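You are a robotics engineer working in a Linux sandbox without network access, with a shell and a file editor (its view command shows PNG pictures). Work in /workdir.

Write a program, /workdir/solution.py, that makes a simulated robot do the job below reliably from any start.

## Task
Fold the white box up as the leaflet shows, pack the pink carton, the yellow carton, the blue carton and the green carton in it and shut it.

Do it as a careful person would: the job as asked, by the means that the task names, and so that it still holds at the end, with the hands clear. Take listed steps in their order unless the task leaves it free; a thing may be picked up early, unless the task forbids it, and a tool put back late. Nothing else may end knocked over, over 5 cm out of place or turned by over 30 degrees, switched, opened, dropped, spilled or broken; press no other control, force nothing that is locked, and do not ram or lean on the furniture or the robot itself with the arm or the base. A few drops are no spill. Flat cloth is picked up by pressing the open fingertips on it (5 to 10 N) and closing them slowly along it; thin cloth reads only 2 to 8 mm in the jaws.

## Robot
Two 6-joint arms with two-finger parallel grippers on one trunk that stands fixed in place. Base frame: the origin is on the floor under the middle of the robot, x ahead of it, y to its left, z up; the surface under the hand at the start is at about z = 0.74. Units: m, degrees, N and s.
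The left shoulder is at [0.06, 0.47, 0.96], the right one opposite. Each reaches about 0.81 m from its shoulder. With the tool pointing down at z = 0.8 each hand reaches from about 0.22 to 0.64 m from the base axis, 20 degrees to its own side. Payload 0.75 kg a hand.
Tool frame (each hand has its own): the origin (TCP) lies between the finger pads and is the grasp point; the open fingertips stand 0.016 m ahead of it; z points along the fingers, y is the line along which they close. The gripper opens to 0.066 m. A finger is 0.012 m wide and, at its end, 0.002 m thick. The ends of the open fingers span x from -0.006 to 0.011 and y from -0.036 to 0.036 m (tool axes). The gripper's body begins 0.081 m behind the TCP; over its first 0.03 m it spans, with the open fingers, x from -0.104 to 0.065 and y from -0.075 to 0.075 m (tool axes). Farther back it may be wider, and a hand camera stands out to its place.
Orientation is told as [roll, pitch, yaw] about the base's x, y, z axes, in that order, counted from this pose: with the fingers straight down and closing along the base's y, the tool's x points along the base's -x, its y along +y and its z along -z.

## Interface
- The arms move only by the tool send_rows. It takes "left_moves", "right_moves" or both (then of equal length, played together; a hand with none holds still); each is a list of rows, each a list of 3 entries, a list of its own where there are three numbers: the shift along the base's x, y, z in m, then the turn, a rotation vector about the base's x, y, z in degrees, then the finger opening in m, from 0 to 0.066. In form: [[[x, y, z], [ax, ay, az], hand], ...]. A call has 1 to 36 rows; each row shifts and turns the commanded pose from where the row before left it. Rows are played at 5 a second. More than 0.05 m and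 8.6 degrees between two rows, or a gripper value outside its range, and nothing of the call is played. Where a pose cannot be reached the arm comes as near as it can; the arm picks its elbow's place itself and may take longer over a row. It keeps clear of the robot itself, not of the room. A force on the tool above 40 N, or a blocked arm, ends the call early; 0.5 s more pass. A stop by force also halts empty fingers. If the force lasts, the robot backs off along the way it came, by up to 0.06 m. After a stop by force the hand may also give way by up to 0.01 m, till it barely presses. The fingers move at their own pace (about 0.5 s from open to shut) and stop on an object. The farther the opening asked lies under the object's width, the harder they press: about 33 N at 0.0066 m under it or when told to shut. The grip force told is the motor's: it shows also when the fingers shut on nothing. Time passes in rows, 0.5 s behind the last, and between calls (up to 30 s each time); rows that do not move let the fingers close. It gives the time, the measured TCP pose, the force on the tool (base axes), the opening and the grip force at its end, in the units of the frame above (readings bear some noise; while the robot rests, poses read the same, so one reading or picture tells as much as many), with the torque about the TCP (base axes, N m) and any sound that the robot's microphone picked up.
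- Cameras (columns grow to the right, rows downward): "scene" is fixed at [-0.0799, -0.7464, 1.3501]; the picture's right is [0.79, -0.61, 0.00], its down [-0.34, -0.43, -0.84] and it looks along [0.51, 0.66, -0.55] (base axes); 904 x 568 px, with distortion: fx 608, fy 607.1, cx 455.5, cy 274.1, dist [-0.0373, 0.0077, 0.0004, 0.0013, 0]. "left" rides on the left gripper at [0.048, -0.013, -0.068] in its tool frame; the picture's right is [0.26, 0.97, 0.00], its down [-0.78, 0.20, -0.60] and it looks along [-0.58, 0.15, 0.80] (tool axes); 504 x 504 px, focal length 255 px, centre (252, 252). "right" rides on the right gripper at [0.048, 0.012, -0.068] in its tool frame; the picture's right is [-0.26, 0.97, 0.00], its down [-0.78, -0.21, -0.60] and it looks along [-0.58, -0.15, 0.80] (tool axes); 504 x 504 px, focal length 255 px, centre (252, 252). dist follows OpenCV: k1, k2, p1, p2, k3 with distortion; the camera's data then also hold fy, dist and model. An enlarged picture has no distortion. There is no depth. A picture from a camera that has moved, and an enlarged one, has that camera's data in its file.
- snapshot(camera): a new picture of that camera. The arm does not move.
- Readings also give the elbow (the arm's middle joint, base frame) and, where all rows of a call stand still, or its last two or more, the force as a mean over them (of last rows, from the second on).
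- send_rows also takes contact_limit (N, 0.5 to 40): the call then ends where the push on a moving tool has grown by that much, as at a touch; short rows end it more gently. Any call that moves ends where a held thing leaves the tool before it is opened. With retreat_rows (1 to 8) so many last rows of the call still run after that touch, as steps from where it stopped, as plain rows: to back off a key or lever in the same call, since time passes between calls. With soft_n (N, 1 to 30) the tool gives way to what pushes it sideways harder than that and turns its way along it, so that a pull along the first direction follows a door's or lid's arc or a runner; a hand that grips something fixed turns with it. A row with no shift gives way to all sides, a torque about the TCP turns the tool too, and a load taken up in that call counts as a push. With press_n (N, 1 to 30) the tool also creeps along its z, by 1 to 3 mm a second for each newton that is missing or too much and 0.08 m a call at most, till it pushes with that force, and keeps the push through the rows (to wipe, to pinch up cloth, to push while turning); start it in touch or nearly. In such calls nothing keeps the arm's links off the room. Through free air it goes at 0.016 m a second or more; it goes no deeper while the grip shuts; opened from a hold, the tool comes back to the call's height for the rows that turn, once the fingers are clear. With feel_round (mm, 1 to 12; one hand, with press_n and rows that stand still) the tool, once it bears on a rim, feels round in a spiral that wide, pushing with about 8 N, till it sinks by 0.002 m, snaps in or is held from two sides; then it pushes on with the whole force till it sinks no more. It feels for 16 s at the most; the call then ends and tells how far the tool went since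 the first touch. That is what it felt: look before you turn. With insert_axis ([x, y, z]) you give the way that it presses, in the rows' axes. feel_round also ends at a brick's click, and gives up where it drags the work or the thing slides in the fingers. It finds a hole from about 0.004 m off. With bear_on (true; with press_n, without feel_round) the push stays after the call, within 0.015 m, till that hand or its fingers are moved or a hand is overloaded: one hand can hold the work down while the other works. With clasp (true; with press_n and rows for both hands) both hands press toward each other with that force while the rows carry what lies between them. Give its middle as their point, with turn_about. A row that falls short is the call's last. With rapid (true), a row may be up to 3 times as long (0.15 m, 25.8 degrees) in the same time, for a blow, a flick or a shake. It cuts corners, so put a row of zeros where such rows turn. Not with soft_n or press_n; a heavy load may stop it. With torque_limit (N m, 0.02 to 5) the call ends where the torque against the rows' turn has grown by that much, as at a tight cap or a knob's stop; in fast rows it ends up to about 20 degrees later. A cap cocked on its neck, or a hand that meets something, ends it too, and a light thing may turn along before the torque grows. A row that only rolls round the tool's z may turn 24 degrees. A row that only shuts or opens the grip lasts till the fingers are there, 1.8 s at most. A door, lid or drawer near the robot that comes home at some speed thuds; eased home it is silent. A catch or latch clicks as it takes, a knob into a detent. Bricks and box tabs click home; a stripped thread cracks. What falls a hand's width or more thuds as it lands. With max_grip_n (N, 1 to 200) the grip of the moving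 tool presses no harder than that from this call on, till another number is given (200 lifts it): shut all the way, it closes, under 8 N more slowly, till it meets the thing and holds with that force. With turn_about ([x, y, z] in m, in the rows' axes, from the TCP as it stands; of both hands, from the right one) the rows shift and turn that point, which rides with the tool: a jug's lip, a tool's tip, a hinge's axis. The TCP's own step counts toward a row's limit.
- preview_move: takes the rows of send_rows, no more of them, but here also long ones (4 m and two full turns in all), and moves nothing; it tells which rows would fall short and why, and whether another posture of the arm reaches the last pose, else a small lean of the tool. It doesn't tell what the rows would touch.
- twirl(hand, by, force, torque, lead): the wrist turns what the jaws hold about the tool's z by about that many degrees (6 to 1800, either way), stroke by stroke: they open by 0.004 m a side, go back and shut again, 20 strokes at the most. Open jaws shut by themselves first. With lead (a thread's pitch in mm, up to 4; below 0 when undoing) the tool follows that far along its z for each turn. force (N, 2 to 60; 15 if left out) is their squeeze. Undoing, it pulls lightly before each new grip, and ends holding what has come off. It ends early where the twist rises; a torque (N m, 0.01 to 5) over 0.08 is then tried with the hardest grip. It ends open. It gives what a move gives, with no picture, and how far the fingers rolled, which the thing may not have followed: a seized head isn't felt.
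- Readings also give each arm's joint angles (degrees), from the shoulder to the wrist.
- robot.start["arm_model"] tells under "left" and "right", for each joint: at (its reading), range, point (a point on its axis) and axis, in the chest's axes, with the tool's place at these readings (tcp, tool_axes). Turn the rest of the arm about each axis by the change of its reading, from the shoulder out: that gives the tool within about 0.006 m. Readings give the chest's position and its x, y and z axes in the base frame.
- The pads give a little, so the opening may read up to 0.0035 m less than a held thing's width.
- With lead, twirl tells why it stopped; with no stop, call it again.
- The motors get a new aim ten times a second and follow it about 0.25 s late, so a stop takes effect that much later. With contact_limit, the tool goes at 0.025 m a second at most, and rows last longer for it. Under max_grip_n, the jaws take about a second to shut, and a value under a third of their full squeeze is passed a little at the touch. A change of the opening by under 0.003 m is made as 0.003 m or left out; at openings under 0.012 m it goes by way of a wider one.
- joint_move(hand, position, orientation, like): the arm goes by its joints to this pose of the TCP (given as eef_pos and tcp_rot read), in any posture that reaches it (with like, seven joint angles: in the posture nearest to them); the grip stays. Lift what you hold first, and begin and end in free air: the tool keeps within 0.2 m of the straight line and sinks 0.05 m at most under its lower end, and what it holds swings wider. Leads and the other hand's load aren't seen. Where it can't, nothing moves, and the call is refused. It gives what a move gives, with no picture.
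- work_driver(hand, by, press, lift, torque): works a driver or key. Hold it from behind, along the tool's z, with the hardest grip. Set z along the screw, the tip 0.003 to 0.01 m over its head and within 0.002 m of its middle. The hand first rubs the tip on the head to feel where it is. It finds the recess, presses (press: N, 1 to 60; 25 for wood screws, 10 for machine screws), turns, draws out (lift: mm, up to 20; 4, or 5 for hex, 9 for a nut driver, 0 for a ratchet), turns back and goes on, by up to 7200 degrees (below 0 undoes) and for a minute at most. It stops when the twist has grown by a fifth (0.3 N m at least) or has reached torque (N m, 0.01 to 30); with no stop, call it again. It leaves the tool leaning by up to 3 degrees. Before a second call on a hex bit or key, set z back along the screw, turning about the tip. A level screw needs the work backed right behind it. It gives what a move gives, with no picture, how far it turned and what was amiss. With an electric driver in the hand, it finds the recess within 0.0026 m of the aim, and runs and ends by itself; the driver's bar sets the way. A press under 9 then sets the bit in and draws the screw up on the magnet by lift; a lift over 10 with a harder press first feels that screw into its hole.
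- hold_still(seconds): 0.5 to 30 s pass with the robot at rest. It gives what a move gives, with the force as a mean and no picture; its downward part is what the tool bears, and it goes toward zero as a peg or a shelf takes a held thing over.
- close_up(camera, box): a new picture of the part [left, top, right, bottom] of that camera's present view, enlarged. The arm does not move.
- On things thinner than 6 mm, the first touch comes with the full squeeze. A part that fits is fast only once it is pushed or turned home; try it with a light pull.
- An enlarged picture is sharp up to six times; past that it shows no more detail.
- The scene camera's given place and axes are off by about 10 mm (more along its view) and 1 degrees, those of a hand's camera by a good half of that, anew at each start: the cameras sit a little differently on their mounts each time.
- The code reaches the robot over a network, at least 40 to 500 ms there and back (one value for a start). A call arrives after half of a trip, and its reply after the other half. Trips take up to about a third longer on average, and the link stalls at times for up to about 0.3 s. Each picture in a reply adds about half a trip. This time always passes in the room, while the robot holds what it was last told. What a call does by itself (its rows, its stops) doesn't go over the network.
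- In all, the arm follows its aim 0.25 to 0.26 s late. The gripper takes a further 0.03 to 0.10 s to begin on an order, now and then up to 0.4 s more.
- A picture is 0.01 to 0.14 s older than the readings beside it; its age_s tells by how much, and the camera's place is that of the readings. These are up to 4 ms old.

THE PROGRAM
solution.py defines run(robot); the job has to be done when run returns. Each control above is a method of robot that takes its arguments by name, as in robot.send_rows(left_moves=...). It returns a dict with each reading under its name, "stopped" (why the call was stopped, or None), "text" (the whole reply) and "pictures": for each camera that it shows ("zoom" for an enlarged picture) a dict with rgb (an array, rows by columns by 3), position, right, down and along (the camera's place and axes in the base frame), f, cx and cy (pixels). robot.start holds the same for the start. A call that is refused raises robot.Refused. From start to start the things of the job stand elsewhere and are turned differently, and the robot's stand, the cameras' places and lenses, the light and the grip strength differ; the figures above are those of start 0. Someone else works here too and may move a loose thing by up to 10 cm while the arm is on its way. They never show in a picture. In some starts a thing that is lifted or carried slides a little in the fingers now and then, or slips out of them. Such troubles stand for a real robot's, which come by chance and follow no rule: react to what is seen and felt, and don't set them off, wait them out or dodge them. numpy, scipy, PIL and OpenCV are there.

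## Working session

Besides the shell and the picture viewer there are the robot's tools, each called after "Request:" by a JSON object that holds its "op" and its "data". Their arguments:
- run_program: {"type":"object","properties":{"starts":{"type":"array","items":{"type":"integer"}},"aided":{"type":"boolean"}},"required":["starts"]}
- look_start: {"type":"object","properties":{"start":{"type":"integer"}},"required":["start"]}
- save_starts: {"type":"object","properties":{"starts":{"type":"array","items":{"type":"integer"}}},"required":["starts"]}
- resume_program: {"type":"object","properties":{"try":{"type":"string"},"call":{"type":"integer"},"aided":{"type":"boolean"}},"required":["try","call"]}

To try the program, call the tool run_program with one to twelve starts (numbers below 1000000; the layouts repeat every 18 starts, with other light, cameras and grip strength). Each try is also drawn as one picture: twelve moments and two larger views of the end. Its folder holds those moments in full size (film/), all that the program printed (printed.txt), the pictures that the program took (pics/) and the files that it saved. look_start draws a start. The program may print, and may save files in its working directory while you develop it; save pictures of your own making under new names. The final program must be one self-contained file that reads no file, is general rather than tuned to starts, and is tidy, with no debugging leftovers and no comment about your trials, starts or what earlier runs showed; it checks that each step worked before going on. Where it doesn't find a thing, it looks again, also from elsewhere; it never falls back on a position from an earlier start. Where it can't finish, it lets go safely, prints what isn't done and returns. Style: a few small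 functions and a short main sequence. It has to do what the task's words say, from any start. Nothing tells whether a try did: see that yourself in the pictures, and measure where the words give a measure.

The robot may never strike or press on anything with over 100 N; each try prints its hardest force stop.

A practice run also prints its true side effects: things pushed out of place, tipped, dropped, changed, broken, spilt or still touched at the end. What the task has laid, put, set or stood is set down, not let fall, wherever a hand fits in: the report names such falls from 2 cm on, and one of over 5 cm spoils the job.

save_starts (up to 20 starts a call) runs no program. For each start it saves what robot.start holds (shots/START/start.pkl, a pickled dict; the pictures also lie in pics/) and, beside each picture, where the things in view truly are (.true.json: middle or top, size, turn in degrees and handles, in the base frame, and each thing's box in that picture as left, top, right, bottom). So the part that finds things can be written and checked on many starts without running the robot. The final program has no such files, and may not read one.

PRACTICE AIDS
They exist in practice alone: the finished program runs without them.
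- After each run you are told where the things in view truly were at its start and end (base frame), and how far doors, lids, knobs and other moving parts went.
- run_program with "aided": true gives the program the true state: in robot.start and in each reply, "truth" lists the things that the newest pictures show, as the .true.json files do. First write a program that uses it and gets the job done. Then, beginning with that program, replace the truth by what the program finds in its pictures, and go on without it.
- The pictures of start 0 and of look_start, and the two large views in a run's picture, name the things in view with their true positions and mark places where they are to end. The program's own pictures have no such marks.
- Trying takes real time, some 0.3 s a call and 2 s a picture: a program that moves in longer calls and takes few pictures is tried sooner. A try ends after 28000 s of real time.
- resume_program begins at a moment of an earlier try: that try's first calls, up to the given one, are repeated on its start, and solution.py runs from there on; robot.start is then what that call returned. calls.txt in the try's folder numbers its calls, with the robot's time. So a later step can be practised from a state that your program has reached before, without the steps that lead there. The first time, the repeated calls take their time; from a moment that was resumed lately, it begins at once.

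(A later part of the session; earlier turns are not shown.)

```bash
cd /workdir && cat src/b_cell.py src/b_room.py
```

```text
Crease = namedtuple('Crease', 'name low high')  # a crease whose angle is known to lie in this range only
PARK = {'left': Pose(np.array([300., 300, 950]), pointing_down(level(50)), OPEN),
        'right': Pose(np.array([310., -420, 950]), pointing_down(level(90)), OPEN)}


class Cell:
    """The robot's two arms, and what it knows of the box and of the things round it."""

    def __init__(self, robot):
        self.robot = robot
        self.reply = robot.hold_still(seconds=0.5)
        self.left, self.right = self.arms = [Arm(hand, self.reply) for hand in ('left', 'right')]
        self.mounts, self.obstacles, self.bad_places, self.table_edge, self.cartons = {}, [], [], 0, {}
        self.clicks, self.sight, self.fit = 0, None, None
        self.x = np.zeros(JITTER.stop)
        self.x[CENTRE], self.x[YAW] = (370, -190, 740), 180
        self.covariance = np.diag(np.square(ARM_SPREAD * 2 + [1, 1, 2, 1] + [0.2] * 14 + JITTER_SPREAD))

    def at(self, x, y, z=0.0):
        """A point of the box's axes in the robot's."""
        return self.x[CENTRE] + self.way(x, y, z)

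    def way(self, x, y, z=0.0):
        return turn(Z * self.x[YAW]) @ np.array([x, y, z], float)

    def angle(self, name):
        return self.x[angle_index(name)]

    def rims(self):
        return rim_points(*place_panels(self.x[CENTRE], self.x[YAW], self.x[ANGLES]), slice(None, None, 9))

    def sweep(self, crease):
        """Points that the card passes when this crease is folded."""
        k = np.flatnonzero(np.isin(RIM_PANEL, carried_by([crease])))[::9]
        return np.vstack([rim_points(*place_panels(x[CENTRE], x[YAW], x[ANGLES]), k)
                          for x in (bent(self.x, crease, angle) for angle in (15, 35, 60, 90))])

    def expect(self, name, angle, spread):
        self.forget(angle_index(name), spread)
        self.x[angle_index(name)] = angle

    def forget(self, index, spread):
        for i, s in np.broadcast(np.arange(len(self.x))[index], spread):
            self.covariance[i], self.covariance[:, i] = 0, 0
            self.covariance[i, i] = s * s

    def clearance(self, points):
        """How far these points are from the things that stand about."""
        return reduce(np.minimum, (reduce(np.maximum, (points @ normal - distance for normal, distance in planes))
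                                   for planes in self.obstacles), np.full(points.shape[:-1], 200.))

    def room(self, arm, pose):
        """By about how much a pose could shift and still be taken; one that presses needs the table under it."""
        middles, radii = hand_balls(pose)
        on_table = pose.p[..., 0] + pose.R[..., 0, 1] * pose.finger * pose.gap / 2 - self.table_edge
        free = np.minimum(self.clearance(middles), off_platform(middles - arm.misreading()))
        return np.min([reach_to_spare(arm.hand, pose), (free - radii).min(-1), on_table + 200 * (not pose.press.any())], 0)

    def other(self, arm):
        return self.left if arm is self.right else self.right

    def note(self, reply):
        self.reply = reply
        self.clicks += reply['text'].count('click')
        for arm in self.arms:
            arm.read(reply)

    def wait(self, seconds):
        self.note(self.robot.hold_still(seconds=seconds))

    def send(self, arm, steps, **options):
        """Send the rows for these steps; gives the steps that are left if the hand's grip on something is lost."""
        rows, owners = [], []
        for k, (offset, spin, gap) in enumerate(map(arm.row, steps)):
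            n = 1 + int(max(np.linalg.norm(offset) / 0.048, np.linalg.norm(spin) / 8.3))
            rows += [[(offset / n).tolist(), (spin / n).tolist(), gap]] * n
            owners += [k] * n
        for i in range(0, len(rows), 36):
            self.note(self.robot.send_rows(**{arm.hand + '_moves': rows[i:i + 36]}, **options))
            if self.reply['stopped'] or 'out of reach' in self.reply['text']:
                row = re.search(r'row (\d+)', self.reply['stopped'] or '')
                self.recover(arm)
                return steps[owners[min(i + int(row[1]) - 1 if row else i, len(rows) - 1)]:]
        return []

    def move(self, arm, poses, shift=28, angle=5.5, carrying=False, **options):
        """Go through these poses; a hand that is carrying something stops if it loses it. Tells if it got through."""
        for _ in range(1 if carrying else 6):
            poses = self.send(arm, arm.steps(poses, shift, angle), **options)
            if not poses:
                return True
        return False

    def recover(self, moved):
        """A stop ends what both arms were told. If only a grip was lost, the other hand presses again."""
        stopped, other = self.reply['stopped'], self.other(moved)
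        holding = other.goal()
        for arm in self.arms if stopped else [moved]:
            arm.restart(arm.last.gap)
        if not stopped or 'held thing' not in stopped:
            raise Stopped(f'the {moved.hand} hand cannot get where it is needed')
        if holding.press.any():
            self.move(other, [holding] * 2)

    def travel(self, arm, pose, margin=15, carrying=False):
        """Up over the box, across by the joints, and down to a pose in free air."""
        def above(step, height):
            middles, radii = hand_balls(step)
            return step._replace(p=step.p + Z * max(0, height - (middles[:, 2] - radii).min()), press=np.zeros(3))

        def path(height):
            start, end = above(arm.goal(), height), above(pose, height)
            q0, q1 = inverse(arm.hand, start.p, start.R, arm.want), inverse(arm.hand, end.p, end.R)
            return [start] + [above(Pose(*forward(arm.hand, q), pose.gap), height)
                              for q in np.linspace(q0, q1, int(abs(q1 - q0).max() / 12) + 2)[1:]]

        lowest = max(self.rims()[:, 2].max(), self.x[CENTRE][2] + 55) + margin
        across = max(map(path, lowest + np.array([0, 30, 60])),
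                     key=lambda steps: min([8] + [self.room(arm, step) for step in steps[1:-1]]))
        kept = self.move(arm, across + [pose], shift=38, angle=7, carrying=carrying)
        if kept:
            arm.trim()
        return kept

    def park(self, arm):
        if np.linalg.norm(arm.goal().p - PARK[arm.hand].p) > 60:
            self.travel(arm, PARK[arm.hand])

    def view(self, arm, picture=None):
        picture = picture or self.robot.snapshot(camera=arm.hand)['pictures'][arm.hand]
        known = self.mounts.get(arm.hand)
        if not known or known.misfit > 3.5 and arm.opening > OPEN - 1:
            self.mounts[arm.hand] = min(filter(None, [known, find_mount(arm, picture)]), key=lambda m: m.misfit)
        return View(arm.hand, arm.q, self.mounts[arm.hand], self.x, self.other(arm).pose(), picture)

    def doubts(self, shift, angle, crease):
        """The estimate's covariance, if the box may have moved so far and this crease was bent."""
        variance = np.zeros(len(self.x))
        variance[PLACE] = np.square([shift, shift, angle]) / 4
        for i in carried_by([name for name in NAMES[1:] if self.angle(name) > 20]):
            variance[angle_index(NAMES[i])] = 4
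        if crease:
            variance[angle_index(crease.name)] = (crease.high - crease.low) ** 2 / 4
        return self.covariance + np.diag(variance)

    def look(self, arm, shift=24, angle=8, crease=None, moved=True, least=0.55, picture=None):
        """Take a picture, seek the box within `shift` and `angle` of its place, and tell whether it was found."""
        self.x[JITTER] = 0
        self.forget(JITTER, JITTER_SPREAD)
        self.sight = view = self.view(arm, picture)
        covariance, unsure = self.doubts(shift * moved, angle * moved, crease), [crease.name] if crease else []
        fits = []
        for x in view.likely_places(self.x, shift, angle, unsure):
            guesses = view.likely_angles(view.fit(self.x, covariance, x, unsure).x, *crease) if crease else [x]
            mean = bent(self.x, crease.name, (crease.low + crease.high) / 2) if crease else self.x
            fits += [view.fit(mean, covariance, guess) for guess in guesses]
            self.fit = max(fits, key=lambda fit: fit.score)
            if self.fit.share > 0.8:
                break
        if self.fit.share < least or crease and not shows_crease(self.fit, crease.name):
            return False
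        self.x, self.covariance = self.fit.x, self.fit.covariance
        for each in self.arms:
            each.offset = self.x[ARM_PART[each.hand]][:6].copy()
        return True

    def confirm(self, arm):
        """Look at the box from just above where the hand is about to work."""
        if not self.look(arm, 7, 2, least=0.42):
            raise Failed('the box is not where it was')

    def most_telling(self, arm, poses, covariance, wanted, guesses):
        """Those poses that have room, in the order of the doubt that a picture from there would leave."""
        other, choices = self.other(arm).pose(), []
        for pose in poses:
            if self.room(arm, pose) > 8 and between_hands(pose, other) > 35:
                q = inverse(arm.hand, pose.p, pose.R)
                view = View(arm.hand, q - arm.offset, self.mounts[arm.hand], self.x, other)
                doubt = max(view.doubt_left(x, covariance, wanted) for x in guesses)
                choices.append((doubt + abs(q - arm.q).max() / 100, pose))
        return [pose for _, pose in sorted(choices, key=lambda choice: choice[0])]

    def viewpoints(self, arm, point, height, crease):
        wanted = PLACE + [angle_index(crease.name)] * 2 if crease else PLACE
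        guesses = [bent(self.x, crease.name, a) for a in np.linspace(crease.low, crease.high, 3)] if crease else [self.x]
        axes = [turn(Z * spin) @ pointing_down(unit(arm.goal().R[:, 1] * [1, 1, 0])) for spin in (0, 70, -70)]
        poses = [Pose(self.at(*point, height) + R[:, 0] * 30 + (dx, dy, 0), R, OPEN)
                 for R, dx, dy in product(axes, (-80, 0, 80), (-80, 0, 80))]
        return self.most_telling(arm, poses, self.doubts(20, 6, crease), wanted, guesses)

    def inspect(self, point=(0, 0), shift=20, angle=6, crease=None):
        """Look at this point of the box from above, and if the box isn't found, from elsewhere and more widely."""
        for height, rank in ((160, 0), (190, 2), (230, 0), (230, 4), (260, 8)):
            poses = self.viewpoints(self.right, point, height, crease)
            if poses:
                self.travel(self.right, poses[min(rank, len(poses) - 1)])
                if self.look(self.right, shift, angle, crease):
                    return
                shift, angle = min(shift * 2.5, 130), min(angle * 2.5, 40)
                crease = crease and crease._replace(low=max(0, crease.low - 25), high=min(120, crease.high + 15))
            point = np.multiply(point, 0.6)
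        raise Failed('the box is lost from sight')

    def hands_off(self):
        """Let go of whatever the hands hold, and lift them clear."""
        for arm in self.arms:
            for _ in range(3):
                try:
                    pose = arm.pose()._replace(gap=min(OPEN, arm.opening + 14))
                    if pose.p[2] < self.x[CENTRE][2] + 150:
                        self.move(arm, [pose, pose, pose._replace(p=pose.p - pose.R[:, 2] * 45 + Z * 25)],
                                  shift=12, max_grip_n=200)
                    self.park(arm)
                    break
                except Stopped:
                    self.wait(1)

    def repeat(self, stroke, done, tries, what, crease=None):
        """Make a stroke till its work is done; after a mishap, let go and look at the box afresh."""
        for _ in range(tries):
            if done():
                return
            before = crease and self.angle(crease)
            try:
                stroke()
                if crease and self.angle(crease) < min(before + 2, 70):
                    self.bad_places.append(self.x[PLACE])
            except Failed as mishap:
                print(f'Trying again: {mishap}.')
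                self.bad_places.append(self.x[PLACE])
                self.hands_off()
                self.inspect(np.multiply(PANELS[crease].crease, 0.6) if crease else (0, 0), 45, 12,
                             Crease(crease, 0, 115) if crease else None)
        if not done():
            raise Failed(what)


# ---------------------------------------------------------------- the table, and where on it the box has room

TABLE_GRID = np.stack(np.meshgrid(np.arange(200, 700, 4.), np.arange(-720, 400, 4.), indexing='ij'), -1)
PLACES = np.array(list(product(range(250, 481, 10), range(-320, -19, 10), range(140, 221, 8))), float)
SIDES = 'left side', 'right side'
DEPTH_NEEDED = 528


def carton_colours(rgb):
    """For each carton, in the order of packing, the pixels that have its colour."""
    red, green, blue = np.moveaxis(np.log(cv2.GaussianBlur(rgb, (0, 0), 0.8) + np.float32(12)), -1, 0)
    u, v, lit = red - green, blue - green, rgb.max(-1) > 40
    return {'pink': lit & (u + v > 0.14) & (u > 0.1), 'yellow': lit & (2.2 * u + v < -0.32) & (u > -0.04),
            'blue': lit & (v - u > 0.22) & (v > -0.02), 'green': lit & (u < -0.1) & (v < 0.6 * u)}


def find_footprints(cell, views):
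    """The outlines of what is lighter or browner than the table, and whether each is the low board with the cartons."""
    points, raster = np.insert(TABLE_GRID, 2, cell.x[CENTRE][2], -1), np.zeros(TABLE_GRID.shape[:2], np.uint8)
    blank, votes, coloured = raster.copy(), np.zeros(raster.shape), np.zeros((4, *raster.shape), bool)
    for panel in PANELS.values():
        corners = np.array([cell.at(*corner)[:2] for corner in panel.outline]) - TABLE_GRID[0, 0]
        cv2.fillPoly(blank, [np.int32(corners[:, ::-1] / 4 + 0.5)], 1)
    open_table = (cv2.dilate(blank, np.ones((5, 5))) == 0) & (points[..., 0] > cell.table_edge)
    for view in views:
        camera = view.camera(cell.x)
        uv = np.float32(pixels(camera, points))
        shown = open_table & view.shows(uv) & (np.linalg.norm(points - camera.eye, axis=-1) < 620)
        rgb = cv2.remap(cv2.blur(view.rgb, (3, 3)), uv[..., 0], uv[..., 1], cv2.INTER_LINEAR)
        if shown.sum() > 1500:
            red, warmth = rgb[..., 0], (rgb[..., 0] + 8.) / (rgb[..., 2] + 8.)
            table = np.percentile(red[shown], 35)
            wooden = (red > 0.9 * table) & (warmth > 1.17 * np.median(warmth[shown]))
            votes += shown * ((red > 1.45 * table) + 3 * wooden - 0.42)
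            coloured |= shown & list(carton_colours(rgb).values())
    mask = cv2.morphologyEx(np.uint8(votes > 0), cv2.MORPH_OPEN, np.ones((3, 3)))
    for contour in cv2.findContours(mask, cv2.RETR_EXTERNAL, cv2.CHAIN_APPROX_SIMPLE)[0]:
        if cv2.contourArea(contour) > 100:
            hull = cv2.approxPolyDP(cv2.convexHull(contour, clockwise=True), 1, True)[:, 0]
            areas = (cv2.fillPoly(raster.copy(), [hull], 1) & coloured).sum((1, 2))
            yield hull[:, ::-1] * 4 + TABLE_GRID[0, 0], (areas > 15).sum() > 1


def planes_round(outline, low, table):
    """Planes that enclose a thing: they lean back like the leaflet, whose ends are seen less surely than its foot."""
    normals, distances = (v[2:] for v in bounds(outline))
    distances = distances + 2 + 25 * normals[:, 1] ** 2 * (not low)
    return [((normal + Z * 0.6) / 1.17, (distance + 0.6 * table) / 1.17)
            for normal, distance in zip(normals, distances)] + [(Z, table + 33)] * int(low)


def unseen_corner(cell):
    """Planes round the table's far right corner, beyond the box, of which the cameras see too little to go there."""
    x, y, _ = cell.rims().T
    return [(-X, -400), (Y, y[x > 385].min(initial=-520) - 10), (Z, cell.x[CENTRE][2] + 125)]


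def nudge_back(cell, outline):
    """Where the leaflet leaves too little depth for the box, push it back a little; gives the shift."""
    edges = np.roll(outline, -1, 0) - outline
    foot = edges[:, 1].argmin()
    middle, way = outline[foot] + edges[foot] / 2, atan2(edges[foot, 0], -edges[foot, 1])
    shift = min(DEPTH_NEEDED - middle[0], 28)
    if shift < 6 or edges[foot, 1] > -200 or abs(way) > 25:
        return 0
    poses = [Pose(np.array([*middle, cell.x[CENTRE][2] + z]) + level(way) * ahead, leaning_toward(way, 28), 0)
             for ahead, z in ((-25, 40), (-12, 10), (shift + 2, 10), (-12, 25))]
    cell.travel(cell.right, poses[0])
    cell.move(cell.right, poses[1:], shift=6)
    cell.park(cell.right)
    log('NUDGE', middle, way, shift)
    return heading(way) * shift


def calibrate(cell, arm):
    """Look at the flat blank in several postures, which tells how far the arm's joints are from their readings."""
    views, wanted = [], [*range(JITTER.stop)[ARM_PART[arm.hand]][:6], CENTRE.stop - 1]
    for rank in range(8):
        poses = []
        for y, height, spin, lean in product((-200, -70, 70, 200, 320), (90, 160), (-110, -55, 0, 55, 110), (0, 25)):
            out = (cell.at(0, y) - SHOULDER[arm.hand]) * [1, 1, 0]
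            across, too_far = unit(np.cross(Z, out)), max(0, np.linalg.norm(out) - 550 - 3.6 * lean)
            R = turn(across * -lean) @ turn(Z * spin) @ pointing_down(across)
            if too_far < 130:
                poses.append(Pose(cell.at(0, y, height) - unit(out) * too_far, R, OPEN))
        poses = cell.most_telling(arm, poses, cell.covariance, wanted, [cell.x])
        if not poses:
            raise Failed(f'the box is out of the {arm.hand} hand\'s reach')
        cell.travel(arm, poses[min(2 * (rank - len(views)), len(poses) - 1)])
        if cell.look(arm, 30, 8, moved=False):
            views.append(cell.sight)
            if len(views) == 4:
                return views
        else:
            cell.park(arm)
            cell.inspect((0, 60), 45, 12)
            cell.park(cell.right)
    raise Failed('the box cannot be made out')


def survey(cell):
    """Find the box, the arms' errors and what stands near."""
    pictures = cell.robot.start['pictures']
    cell.view(cell.left, pictures['left'])
    if not cell.look(cell.right, 160, 180, picture=pictures['right']):
        for y in (-140, -60, -220):
            cell.travel(cell.right, Pose(np.array([360., y, 1000]), pointing_down(X), OPEN))
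            if cell.look(cell.right, 160, 180):
                break
        else:
            raise Failed('the box is not to be seen')
    cell.table_edge = min(cell.at(x, 0)[0] for x in (-149.5, 149.5)) - 15
    views = []
    for arm, lookouts in ((cell.right, ((330, -380, 90), (330, -170, 90))), (cell.left, ((330, 40, 90), (400, 260, 20)))):
        cell.park(cell.other(arm))
        views += calibrate(cell, arm)
        for x, y, across in lookouts:
            cell.travel(arm, Pose(np.array([x, y, 990.]), pointing_down(level(across)), OPEN))
            views.append(cell.view(arm))
    cell.park(cell.left)
    cell.obstacles.append(unseen_corner(cell))
    for outline, low in find_footprints(cell, views):
        cell.obstacles.append(planes_round(outline + (0 if low else nudge_back(cell, outline)), low, cell.x[CENTRE][2]))


def along_with_box(cell, places, points):
    """Where these points come to if the box goes to each of these places, and how they turn."""
    Rs = Rotation.from_euler('z', places[:, 2:] - cell.x[YAW], degrees=True).as_matrix()
    return (points - cell.x[CENTRE]) @ Rs.swapaxes(1, 2) + np.insert(places[:, :2], 2, cell.x[CENTRE][2], 1)[:, None], Rs


def room_at(cell, places, paths):
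    """The room that the hands would have on these paths (an arm and its poses) with the box at each of these places."""
    rooms = []
    for arm, *poses in paths:
        points, Rs = along_with_box(cell, places, np.array([pose.p for pose in poses]))
        poses = [pose._replace(p=points[:, i], R=Rs @ pose.R) for i, pose in enumerate(poses)]
        wrist_wraps = abs(np.diff([inverse(arm.hand, pose.p, pose.R) for pose in poses], axis=0)) > 180
        rooms += [cell.room(arm, pose) for pose in poses] + [np.where(wrist_wraps.any((0, 2)), -40, 60)]
    return np.min(rooms, 0)


def card_room(cell, places, points):
    """The room that these points of the card would have with the box at each of these places."""
    points = along_with_box(cell, places, points)[0]
    return np.minimum(cell.clearance(points), off_platform(points)).min(-1) + 4


def discounted(cell, places, rooms):
    """These rooms as far as they count: up to what is ample, and less where things went wrong before."""
    return np.minimum(rooms, 24) - sum(10 * (abs(places - bad) < (25, 25, 9)).all(1) for bad in cell.bad_places)


def grip_from_above(x, name, point, side):
    """Place and axes of a hand that holds a side wall or an ear at this point of the blank."""
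    (Rs, shifts), k = place_panels(x[CENTRE], x[YAW], x[ANGLES]), NAMES.index(name)
    across, down = Rs[k][:, 2] * side, Rs[k][:, 0] * -np.sign(point[0])
    return Rs[k] @ (*point, 0) + shifts[k], np.column_stack([np.cross(across, down), across, down])


def handles(cell):
    """The ways of moving the box: by a raised side wall, or else with the fingertips on its base."""
    grips = [Pose(*grip_from_above(cell.x, name, (np.sign(PANELS[name].crease[0]) * 132, y), side), 30)
             for name, y, side in product(SIDES, (20, -45), (1, -1)) if cell.angle(name) > 55]
    return grips or [Pose(cell.at(x, 20, CARD), pointing_down(cell.way(0, side)), OPEN, -Z * 14)
                     for x, side in product((-60, 60), (1, -1))]


def best_move(cell, places, rooms):
    """The handle and the place, out of these, that give most room for the least way; and that room."""
    here, arm = cell.x[PLACE], cell.right
    way = np.column_stack([places[:, :2] - here[:2], wrap(places[:, 2] - here[2])])
    cost = 0.02 * np.hypot(way[:, 0], way[:, 1]) + 0.06 * abs(way[:, 2])
    rooms = np.minimum(rooms, places[:, 0] - cell.table_edge - 30)
    for part, allowance in ((1, 0), (0.65, 10), (0.3, 20)):
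        rooms = np.minimum(rooms, card_room(cell, here + way * part, cell.rims()) + allowance)
    choices = []
    for grip in handles(cell):
        with_grip = np.minimum(rooms, np.minimum(room_at(cell, places, [(arm, grip)]), cell.room(arm, grip)) * 4)
        with_grip = np.where(abs(way[:, 2]) > (5 if grip.press.any() else 50), -np.inf, discounted(cell, places, with_grip))
        score = with_grip - cost
        choices.append((score.max(), grip, (here + way)[score.argmax()], with_grip[score.argmax()]))
    return max(choices, key=lambda choice: choice[0])[1:]


def slide_box(cell, grip, place):
    """Take the box by this handle and slide it over the table to another place."""
    arm, start = cell.right, cell.x[PLACE]
    count = int(max(np.linalg.norm(place[:2] - start[:2]) / 12, abs(place[2] - start[2]) / 3)) + 2
    points, Rs = along_with_box(cell, np.linspace(start, place, count), grip.p[None])
    path = [grip._replace(p=p, R=R @ grip.R, gap=OPEN * grip.press.any()) for p, R in zip(points[:, 0], Rs)]

    def lifted(pose, rise, gap):
        return Pose(pose.p - pose.R[:, 2] * rise, pose.R, gap)

    cell.park(cell.left)
    cell.travel(arm, lifted(grip, 50, OPEN))
    cell.confirm(arm)
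    cell.move(arm, [lifted(grip, rise, grip.gap) for rise in (25, 0)], shift=12)
    cell.move(arm, path[:1], max_grip_n=20)
    cell.move(arm, path, shift=15)
    cell.x[PLACE] = place
    cell.move(arm, [lifted(path[-1], rise, grip.gap) for rise in (0, 0, 50)], max_grip_n=200)
    cell.inspect((0, 60), 36, 10)
    if (abs(cell.x[PLACE] - place) > (10, 10, 4)).any():
        cell.bad_places.append(place)


def make_room(cell, plans, crease):
    """Choose among the plans for folding a crease; if there is no room for any, slide the box to where there is."""
    def rooms_at(places):
        for_card = card_room(cell, places, cell.sweep(crease))
        return {key: np.minimum(room_at(cell, places, paths), for_card) for key, paths in plans().items()}

    for moves in range(5):
        here = cell.x[PLACE][None]
        rooms = rooms_at(here)
        key = max(rooms, key=lambda key: min(rooms[key][0], 12))
        room = discounted(cell, here, rooms[key])[0]
        if room > 4 or moves == 4:
            break
        grip, place, room_there = best_move(cell, PLACES, np.max(list(rooms_at(PLACES).values()), 0))
        if room_there < room + 5:
            break
        slide_box(cell, grip, place)
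    return key


def turn_box_round(cell):
    """Turn the box some way toward having its front on the left, where both hands reach it."""
    places = PLACES[PLACES[:, 2] == 180] * [1, 1, 0] + Z * (cell.x[YAW] + np.clip(wrap(180 - cell.x[YAW]), -40, 40))
    slide_box(cell, *best_move(cell, places, 24)[:2])
```

```bash
cd /workdir && cat src/c_fold.py src/d_walls.py
```

```text
# ---------------------------------------------------------------- folding a flap with one hand

INNER, MIDDLE, OUTER = -1, 0, 1
# For each flap: the points of its crease where a hand may work, the best first, and its length.
FLAPS = {'left side': ([(-96.5, y) for y in (0, -60, 60)], 53), 'right side': ([(96.5, y) for y in (0, -60, 60)], 53),
         'left lid wing': ([(-92.2, y) for y in (222, 200)], 44.5), 'right lid wing': ([(92.2, y) for y in (222, 200)], 44.5),
         'lid flap': ([(x, 287.2) for x in (0, -50, 50)], 44.3), 'inner wall': ([(0, -141.5)], 52)}


class Section:
    """An upright plane through a line on the table, in which a hand works; x runs outward from the line."""

    def __init__(self, cell, arm, point, outward, side):
        self.arm, self.point, self.side = arm, point, side
        self.origin, self.out = cell.at(*point), cell.way(*outward)
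        self.axis = np.cross(Z, self.out)

    def pose(self, finger, x, z, lean, gap, press=0.0, pull=0.0, squeeze=0.0):
        """One fingertip at (x, z), the hand leaning outward by `lean`, pressing down with it and pulling inward."""
        R = turn(self.axis * lean) @ pointing_down(self.side * self.out)
        tip = self.origin + self.out * x + Z * z
        return Pose(tip - R[:, 1] * self.side * finger * gap / 2, R, gap, -Z * press - self.out * pull,
                    self.side * finger, squeeze)

    def tip(self, finger):
        pose = self.arm.pose()
        p = pose.p + pose.R[:, 1] * self.side * finger * pose.gap / 2 - self.origin
        return np.array([p @ self.out, p[2]])

    def lean(self):
        return turn_vector(self.arm.pose().R @ pointing_down(self.side * self.out).T) @ self.axis

    def most_roll(self, pin, wanted):
        """How far the hand can roll inward about its inner fingertip."""
        for roll in np.arange(0, wanted + 1, 3):
            if reach_to_spare(self.arm.hand, self.pose(INNER, pin, CARD, -roll, 55)) < -4:
                return max(roll - 3, 12)
        return wanted


def set_after(bend):
    """The angle that a crease keeps after it was bent so far."""
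    return max(0, 0.65 * (bend - 11))


def bend_for(angle):
    return angle / 0.65 + 11


def bend_by_finger(tip, lean, length):
    """How far a flap is bent by the outer finger, whose pad is toed in."""
    pad = np.array([sin(lean + 8), cos(lean + 8)])
    points = tip - (0, HALF_CARD) + pad * np.arange(0, 60, 0.25)[:, None]
    points = points[np.linalg.norm(points, axis=1) <= max(length, np.linalg.norm(points[0]))]
    return (atan2(points[:, 1], points[:, 0]) + np.degrees(HALF_CARD / np.linalg.norm(points, axis=1))).max()


def firmer(arm, press):
    """The press to ask for next, so that the force reads a safe way under the robot's limit."""
    return np.clip(press + 0.6 * (26 - np.linalg.norm(arm.force)), 6, 46)


def bear_down(cell, arm, pose):
    """Press with the hand in this pose, harder step by step; gives the press that it was last asked for."""
    press = 14
    cell.move(arm, [pose._replace(press=-Z * 2), pose._replace(press=-Z * press)])
    for _ in range(3):
        if arm.force[2] > 21:
            break
        press += min(14, 25 - arm.force[2])
        cell.move(arm, [pose._replace(press=-Z * press)])
    return press


def straddle(cell, name):
    """Where to pin the card, and how wide to open the hand so that the outer fingertip just clears the flap."""
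    angle, length = cell.angle(name), FLAPS[name][1]
    edge = max(length * cos(angle), 0) + HALF_CARD * sin(angle) + 3 + np.clip(angle / 10, 0, 2)
    pin = -4 if name == 'inner wall' else max(edge - OPEN, -49)
    return pin, min(OPEN, edge - pin + (12 if angle > 60 else 0))


def flap_plans(cell, name):
    arm, (pin, gap), plans = cell.right, straddle(cell, name), {}
    for point, side in product(FLAPS[name][0], (1, -1)):
        section = Section(cell, arm, point, PANELS[name].outward, side)
        plans[point, side] = [(arm, section.pose(INNER, pin, CARD, 2.8, gap, 20),
                               *(section.pose(INNER, pin, CARD, -roll, 45) for roll in (25, 42)[:1 + int(pin > -40)]))]
    return plans


def set_pin(cell, name):
    """Set the open hand down astride a flap, its inner fingertip pressing on the card and its outer on the table."""
    arm, (point, side) = cell.right, make_room(cell, lambda: flap_plans(cell, name), name)
    height = FLAPS[name][1] * sin(min(cell.angle(name), 90))
    section = Section(cell, arm, point, PANELS[name].outward, side)
    cell.travel(arm, section.pose(INNER, straddle(cell, name)[0], height + 25, 2.8, OPEN))
    cell.forget(angle_index(name), 2)
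    cell.confirm(arm)
    section, (pin, gap) = Section(cell, arm, point, PANELS[name].outward, side), straddle(cell, name)
    cell.move(arm, [section.pose(INNER, pin, z, 2.8, gap) for z in (height + 15, 8)], shift=12)
    arm.trim()
    press = bear_down(cell, arm, section.pose(INNER, pin, CARD, 2.8, gap))
    trace(cell, section, 'P%.0f' % press, name)
    return section, section.tip(INNER)[0], press


def let_go(cell, section, name, press, low, high):
    """Roll the hand upright and open it while it still pins the card; then lift it and look at the flap."""
    arm = section.arm
    cell.wait(1.5)
    lean, pin, gap, press = section.lean(), section.tip(INNER)[0], arm.opening, max(10, press * 0.45)
    count = int(max((OPEN - gap) / 5, abs(lean) / 6)) + 1
    cell.move(arm, [arm.goal()._replace(press=-Z * press)] + [
        section.pose(INNER, pin, CARD, lean * (1 - k), gap + (OPEN - gap) * k, press)
        for k in np.arange(1, count + 1) / count], shift=12, angle=7)
    cell.move(arm, [section.pose(INNER, pin, z, 0, OPEN) for z in (8, FLAPS[name][1] + 35)], shift=24, max_grip_n=200)
    cell.inspect(section.point, crease=Crease(name, max(low, 0), high))


def peel(cell, name):
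    """Pinch a flat flap by its cut edge, and roll the hand about the pin before the edge creeps off the finger."""
    section, pin, press = set_pin(cell, name)
    angle, length, press = cell.angle(name), FLAPS[name][1], firmer(section.arm, press)
    slope = atan2(length * sin(angle), length * cos(angle) - pin)

    def pinching(roll):
        gap = (np.sqrt(length ** 2 - (pin * sin(roll + slope)) ** 2) - pin * cos(roll + slope)) * cos(slope)
        return section.pose(INNER, pin, CARD, -roll, gap - 1 - roll / 30, press, 0, 6)

    rolls = np.arange(1, section.most_roll(pin, 45) + 1, 4)
    cell.move(section.arm, [pinching(roll) for roll in (-2.8, -2.8, -2.8, *rolls)], carrying=True, max_grip_n=10)
    trace(cell, section, 'peel', name)
    let_go(cell, section, name, press, angle - 8, 60)


def push_over(cell, name, bend):
    """Push a raised flap with the outer finger's pad up to this bend, leaning the hand after it."""
    section, pin, press = set_pin(cell, name)
    arm, angle, length, lean = section.arm, cell.angle(name), FLAPS[name][1], -2.8
    aim, roll, closed, reached = pin, section.most_roll(pin, 45 if pin > -40 else 27), 6, 0
    narrowest = max(0, (HALF_CARD * (1 + cos(bend)) - pin * sin(bend)) / sin(bend - roll))
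    for _ in range(24):
        before, earlier, press = arm.opening, reached, firmer(arm, press)
        gap = max(before - (min(closed, 8) if closed > 2 else 0), narrowest)
        pose = section.pose(INNER, aim, CARD, -lean, gap, press, 0, min(8, gap - narrowest + 1 + arm.grip / 5))
        grip = 22 if reached > 115 else 9 if closed > 2 else np.clip(11 - lean / 5, 3, 9)
        if not cell.move(arm, [pose] * (2 if lean < 0 else 1), angle=2.5, carrying=True, max_grip_n=grip):
            break
        slip, closed = section.tip(INNER)[0] - pin, before - arm.opening
        reached = bend_by_finger(section.tip(OUTER) - (min(slip, 0), 0), -lean, length)
        if reached > bend - 1.5 or (lean == roll and closed < 1 and reached < earlier + 1):
            break
        if lean > 15 and arm.force @ section.out < 13:
            aim = np.clip(aim - 0.7 * slip, pin - 14, pin + 2)
        lean = min(roll, max(lean, reached - 45) if closed > 2 else lean + 12)
    trace(cell, section, 'sw%.0f/%.0f/%.0f' % (reached, bend, press), name)
    let_go(cell, section, name, press, angle - 8, max(angle, set_after(reached + 25)) + 8)
    return reached


def fold_flap(cell, name, low, high, limit=172):
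    """Fold a flap, by no more than `limit`, till it stays between these angles."""
    bend, strokes_to_limit = min(bend_for((low + high) / 2), limit), 0

    def stroke():
        nonlocal bend, strokes_to_limit
        if cell.angle(name) < 24:
            return peel(cell, name)
        reached = push_over(cell, name, bend)
        strokes_to_limit += reached > limit - 9
        if reached > bend - 5:
            bend = min(max(bend, reached + ((low + high) / 2 - cell.angle(name)) / 0.65), limit)

    cell.repeat(stroke, lambda: cell.angle(name) >= low - 3 * strokes_to_limit, 14, f'the {name} is not folded', name)


# ---------------------------------------------------------------- the ears

EAR_BEND = 162


def leaning_out(cell, lean):
    """Axes of the left hand leaning out over the box's front, its fingers side by side along it."""
    return turn(cell.way(lean, 0)) @ pointing_down(cell.way(-1, 0))


def beside_ear(cell, name, rise=0.0, press=0.0):
    """The left hand's fingertips on the flat inner wall, away from this ear."""
    return Pose(cell.at(-55 * np.sign(PANELS[name].crease[0]), -176, CARD + rise), leaning_out(cell, 32), 50, -Z * press)


def on_ear(cell, name, angle, side, gap, rise=0.0):
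    """The hand on an ear's top edge; it draws the side wall inward, which would else be wedged outward."""
    point, wall = np.sign(PANELS[name].crease) * (130 + rise, 112.5), PANELS[name].parent
    x = bent(bent(cell.x, name, angle), wall, cell.angle(wall) + (angle - cell.angle(name)) / 20)
    return Pose(*grip_from_above(x, name, point, side), gap)


def ear_plans(cell, name):
    angles = np.linspace(cell.angle(name), EAR_BEND, 7)
    return {side: [(cell.left, beside_ear(cell, name, 0, 20)),
                   (cell.right, *(on_ear(cell, name, angle, side, 24) for angle in angles))] for side in (1, -1)}


def swing_ear(cell, name):
    """Take an ear by its top edge and swing it about its crease, while the left hand holds the box down."""
    left, right, side = cell.left, cell.right, make_room(cell, lambda: ear_plans(cell, name), name)
    start, rest = cell.angle(name), set_after(EAR_BEND) - 8

    def hold(angle, gap, rise=0.0):
        return on_ear(cell, name, angle, side, gap, rise)

    cell.travel(right, hold(start, OPEN, 50))
    cell.confirm(right)
    cell.travel(left, beside_ear(cell, name, 12))
    cell.move(left, [beside_ear(cell, name, 0, press) for press in (2, 22)])
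    cell.move(right, [hold(start, 24, rise) for rise in (30, 0)], shift=12)
    cell.move(right, [hold(start, 0)], max_grip_n=10)
    cell.move(right, [hold(angle, 0) for angle in np.linspace(start, EAR_BEND, 20)], angle=7)
    etrace(cell, right, name, hold(EAR_BEND, 0))
    cell.wait(2)
    cell.move(right, [hold(angle, 0) for angle in np.linspace(EAR_BEND, rest, 9)], angle=7)
    cell.move(right, [hold(rest, 16), hold(rest, 16), hold(rest, 16, 40)], max_grip_n=200)
    cell.move(left, [beside_ear(cell, name, rise) for rise in (0, 20)])
    cell.park(left)
    cell.inspect(np.multiply(PANELS[name].crease, 0.4), crease=Crease(name, start, 110))


def fold_ear(cell, name):
    cell.repeat(lambda: swing_ear(cell, name), lambda: cell.angle(name) > 82, 4, f'the {name} is not folded in', name)


# ---------------------------------------------------------------- the front wall

def front_section(cell):
    return Section(cell, cell.left, (-52, -81.5), (0, -1), 1)


def on_base(cell, rise=0.0, press=0.0):
    """The right hand's fingertips on the base, the hand leaning out of the left one's way."""
    return Pose(cell.at(0, 25, CARD + 2 + rise), leaning_out(cell, -25), 40, -Z * press)


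def on_inner_wall(cell, front, gap, reach=38):
    """The left hand holding the inner wall's edge, with the front wall at this angle."""
    slope = front + 5 + min(cell.angle('inner wall'), 85 - front)
    place = 60 * heading(front) + reach * heading(slope) + (0, HALF_CARD)
    return front_section(cell).pose(MIDDLE, *place, 90 - slope, gap)


def under_front_wall(cell, front, off=0.0):
    """The left hand's outer fingertip on the front wall's outer face, or so far out from it."""
    place = 46 * heading(front) + HALF_CARD * heading(front - 90) + (off, HALF_CARD)
    return front_section(cell).pose(OUTER, *place, 30 + front / 3.1, OPEN, pull=0 if off else 3)


def rolling(cell, angle, press=0.0):
    """The left hand's inner fingertip on the inner wall at this angle from upright, its outer behind the front wall."""
    inner = np.array([-2, 57]) + np.interp(angle, (58, 100), (35, 41)) * heading(90 + angle)
    x, z = np.array([2.5, min(46, inner[1])]) - inner
    return front_section(cell).pose(INNER, *inner, atan2(-z, x), np.hypot(x, z), press)


def over_wall_top(cell, x, z, gap=0, press=0.0, y=-76):
    """The right hand over the front wall, leaning away from the left one."""
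    return Pose(cell.at(x, y, z), turn(cell.way(0, 6)) @ leaning_out(cell, -6), gap, -Z * press)


def hold_base(cell, paths):
    """Make room for these paths of the hands, pin the base with the right one, and bring the left one near."""
    make_room(cell, lambda: {0: [(cell.right, on_base(cell, 0, 28))] + paths()}, 'front wall')
    cell.travel(cell.right, on_base(cell, 10))
    cell.move(cell.right, [on_base(cell, 0, press) for press in (2, 28)])
    cell.travel(cell.left, front_section(cell).pose(MIDDLE, 75, 125, 0, OPEN))
    if not cell.look(cell.left, 14, 3, least=0.42):
        raise Failed('the box is not where it was')


def push_front_wall(cell, start):
    cell.move(cell.left, [under_front_wall(cell, start - 6, 20)], shift=15)
    cell.move(cell.left, [under_front_wall(cell, front) for front in np.linspace(start - 2, 87, 5)], shift=7)
    peek(cell, front_section(cell), 'f87')


def leave_front_wall(cell, crease):
    cell.park(cell.left)
    cell.move(cell.right, [cell.right.goal()._replace(p=cell.right.goal().p + Z * rise, press=np.zeros(3))
                           for rise in (0, 25)])
    cell.inspect((0, -70), crease=crease)


def raise_front_wall(cell):
    """Lift the front wall by the inner wall, till the outer fingertip fits under it and can push it upright."""
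    left, start = cell.left, cell.angle('front wall')
    hold_base(cell, lambda: [(left, on_inner_wall(cell, 0, 40), on_inner_wall(cell, 52, 0),
                              under_front_wall(cell, 16, 20), under_front_wall(cell, 87))])
    if start < 20:
        cell.move(left, [on_inner_wall(cell, start, 40, reach) for reach in (70, 38)], shift=15)
        cell.move(left, [on_inner_wall(cell, start, 0)], max_grip_n=12)
        cell.move(left, [on_inner_wall(cell, front, 0) for front in np.linspace(start, 52, 5)], shift=7)
        peek(cell, front_section(cell), 'lift')
        cell.wait(0.5)
        cell.move(left, [on_inner_wall(cell, front, 0) for front in (40, 28)], shift=7)
        cell.move(left, [on_inner_wall(cell, 28, OPEN)] * 2 + [front_section(cell).pose(OUTER, 72, 25, 20, OPEN)],
                  shift=15, max_grip_n=200)
    push_front_wall(cell, max(start, 22))
    cell.wait(1.5)
    cell.move(left, [under_front_wall(cell, 60, 8), under_front_wall(cell, 60, 45)], shift=12)
    leave_front_wall(cell, Crease('front wall', 0, 80))


def roll_inner_wall(cell):
    """Push the inner wall down into the box with the inner fingertip, while the outer backs the front wall."""
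    def go(aim, force):
        cell.move(cell.left, [rolling(cell, aim, force)], shift=5, angle=4)
        x, z = front_section(cell).tip(INNER) - (-2, 57)
        peek(cell, front_section(cell), '%d/%d' % (aim, force))
        return atan2(-x, z) % 360

    angle, press = [go(aim, 0) for aim in (58, 78, 98)][-1], 8
    for _ in range(50):
        before, angle = angle, go(min(angle + 12, 168), press * (sin(angle) + 0.4 * (angle > 130)))
        if cell.left.opening < 18:
            return
        press = min(28, press + 5 * (angle < before + 6))
    raise Failed('the inner wall does not roll in')


def press_tabs_home(cell):
    """Bear on the wall top with the right hand, while the left works the tabs over their slots till they click."""
    left, right, holding = cell.left, cell.right, cell.left.goal()
    cell.move(right, [on_base(cell), on_base(cell, 15), on_base(cell, 90), over_wall_top(cell, 70, 105, OPEN, y=-10),
                      over_wall_top(cell, 88, 105, OPEN)])
    for name, angle in (('front wall', 90), ('wall top', 45), ('inner wall', 125), ('left side', 88),
                        ('right side', 88), ('left front ear', 90), ('right front ear', 90)):
        cell.expect(name, angle, 3)
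    cell.look(right, 12, 4, least=0.42)
    cell.move(right, [over_wall_top(cell, 80, 72)])
    right.trim()
    cell.move(right, [over_wall_top(cell, 80, 63)], shift=5)
    press, clicks = bear_down(cell, right, over_wall_top(cell, 80, 57)), cell.clicks
    for gap in (30, 0, 20, 30, 0, 20, 30, 0, 20):
        press = firmer(right, press)
        cell.move(right, [over_wall_top(cell, 80, 57, 0, press + 4, -74.5)] * 2)
        cell.move(left, [holding._replace(gap=gap)] * 4, max_grip_n=28)
        peek(cell, front_section(cell), 'g%s' % gap); log('   right', (right.pose().p - cell.at(80, -76, 57)), right.force, press)
        if cell.clicks > clicks + 1 and gap:
            return True
    return False


def lock_front_wall(cell):
    """Push the front wall upright, roll the inner wall in and press its tabs into their slots."""
    left, right, start = cell.left, cell.right, min(cell.angle('front wall'), 50)
    hold_base(cell, lambda: [(right, over_wall_top(cell, 80, 57, 0, 26)),
                             (left, under_front_wall(cell, start - 6, 20), rolling(cell, 58), rolling(cell, 150))])
    push_front_wall(cell, start)
    roll_inner_wall(cell)
    locked, holding = press_tabs_home(cell), left.goal()._replace(press=np.zeros(3))
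    cell.move(left, [holding._replace(gap=26 if locked else OPEN, p=holding.p + Z * rise) for rise in (0, 0, 3, 100)],
              shift=12, max_grip_n=200)
    for name, angle in (('wall top', 84 if locked else 35), ('inner wall', 96 if locked else 75)):
        cell.expect(name, angle, 4)
    leave_front_wall(cell, Crease('front wall', 35, 92))
    if locked:
        cell.travel(right, over_wall_top(cell, 10, 68))
        press = bear_down(cell, right, over_wall_top(cell, 10, 56))
        cell.move(right, [over_wall_top(cell, 10, 56, 0, firmer(right, press) + 5)] * 3)
        peek(cell, front_section(cell), 'second')
        cell.move(right, [over_wall_top(cell, 10, z) for z in (57, 80)])
        cell.expect('wall top', 88, 2)
        cell.expect('inner wall', 92, 2)
        cell.inspect((0, -70), crease=Crease('front wall', 35, 92))
```

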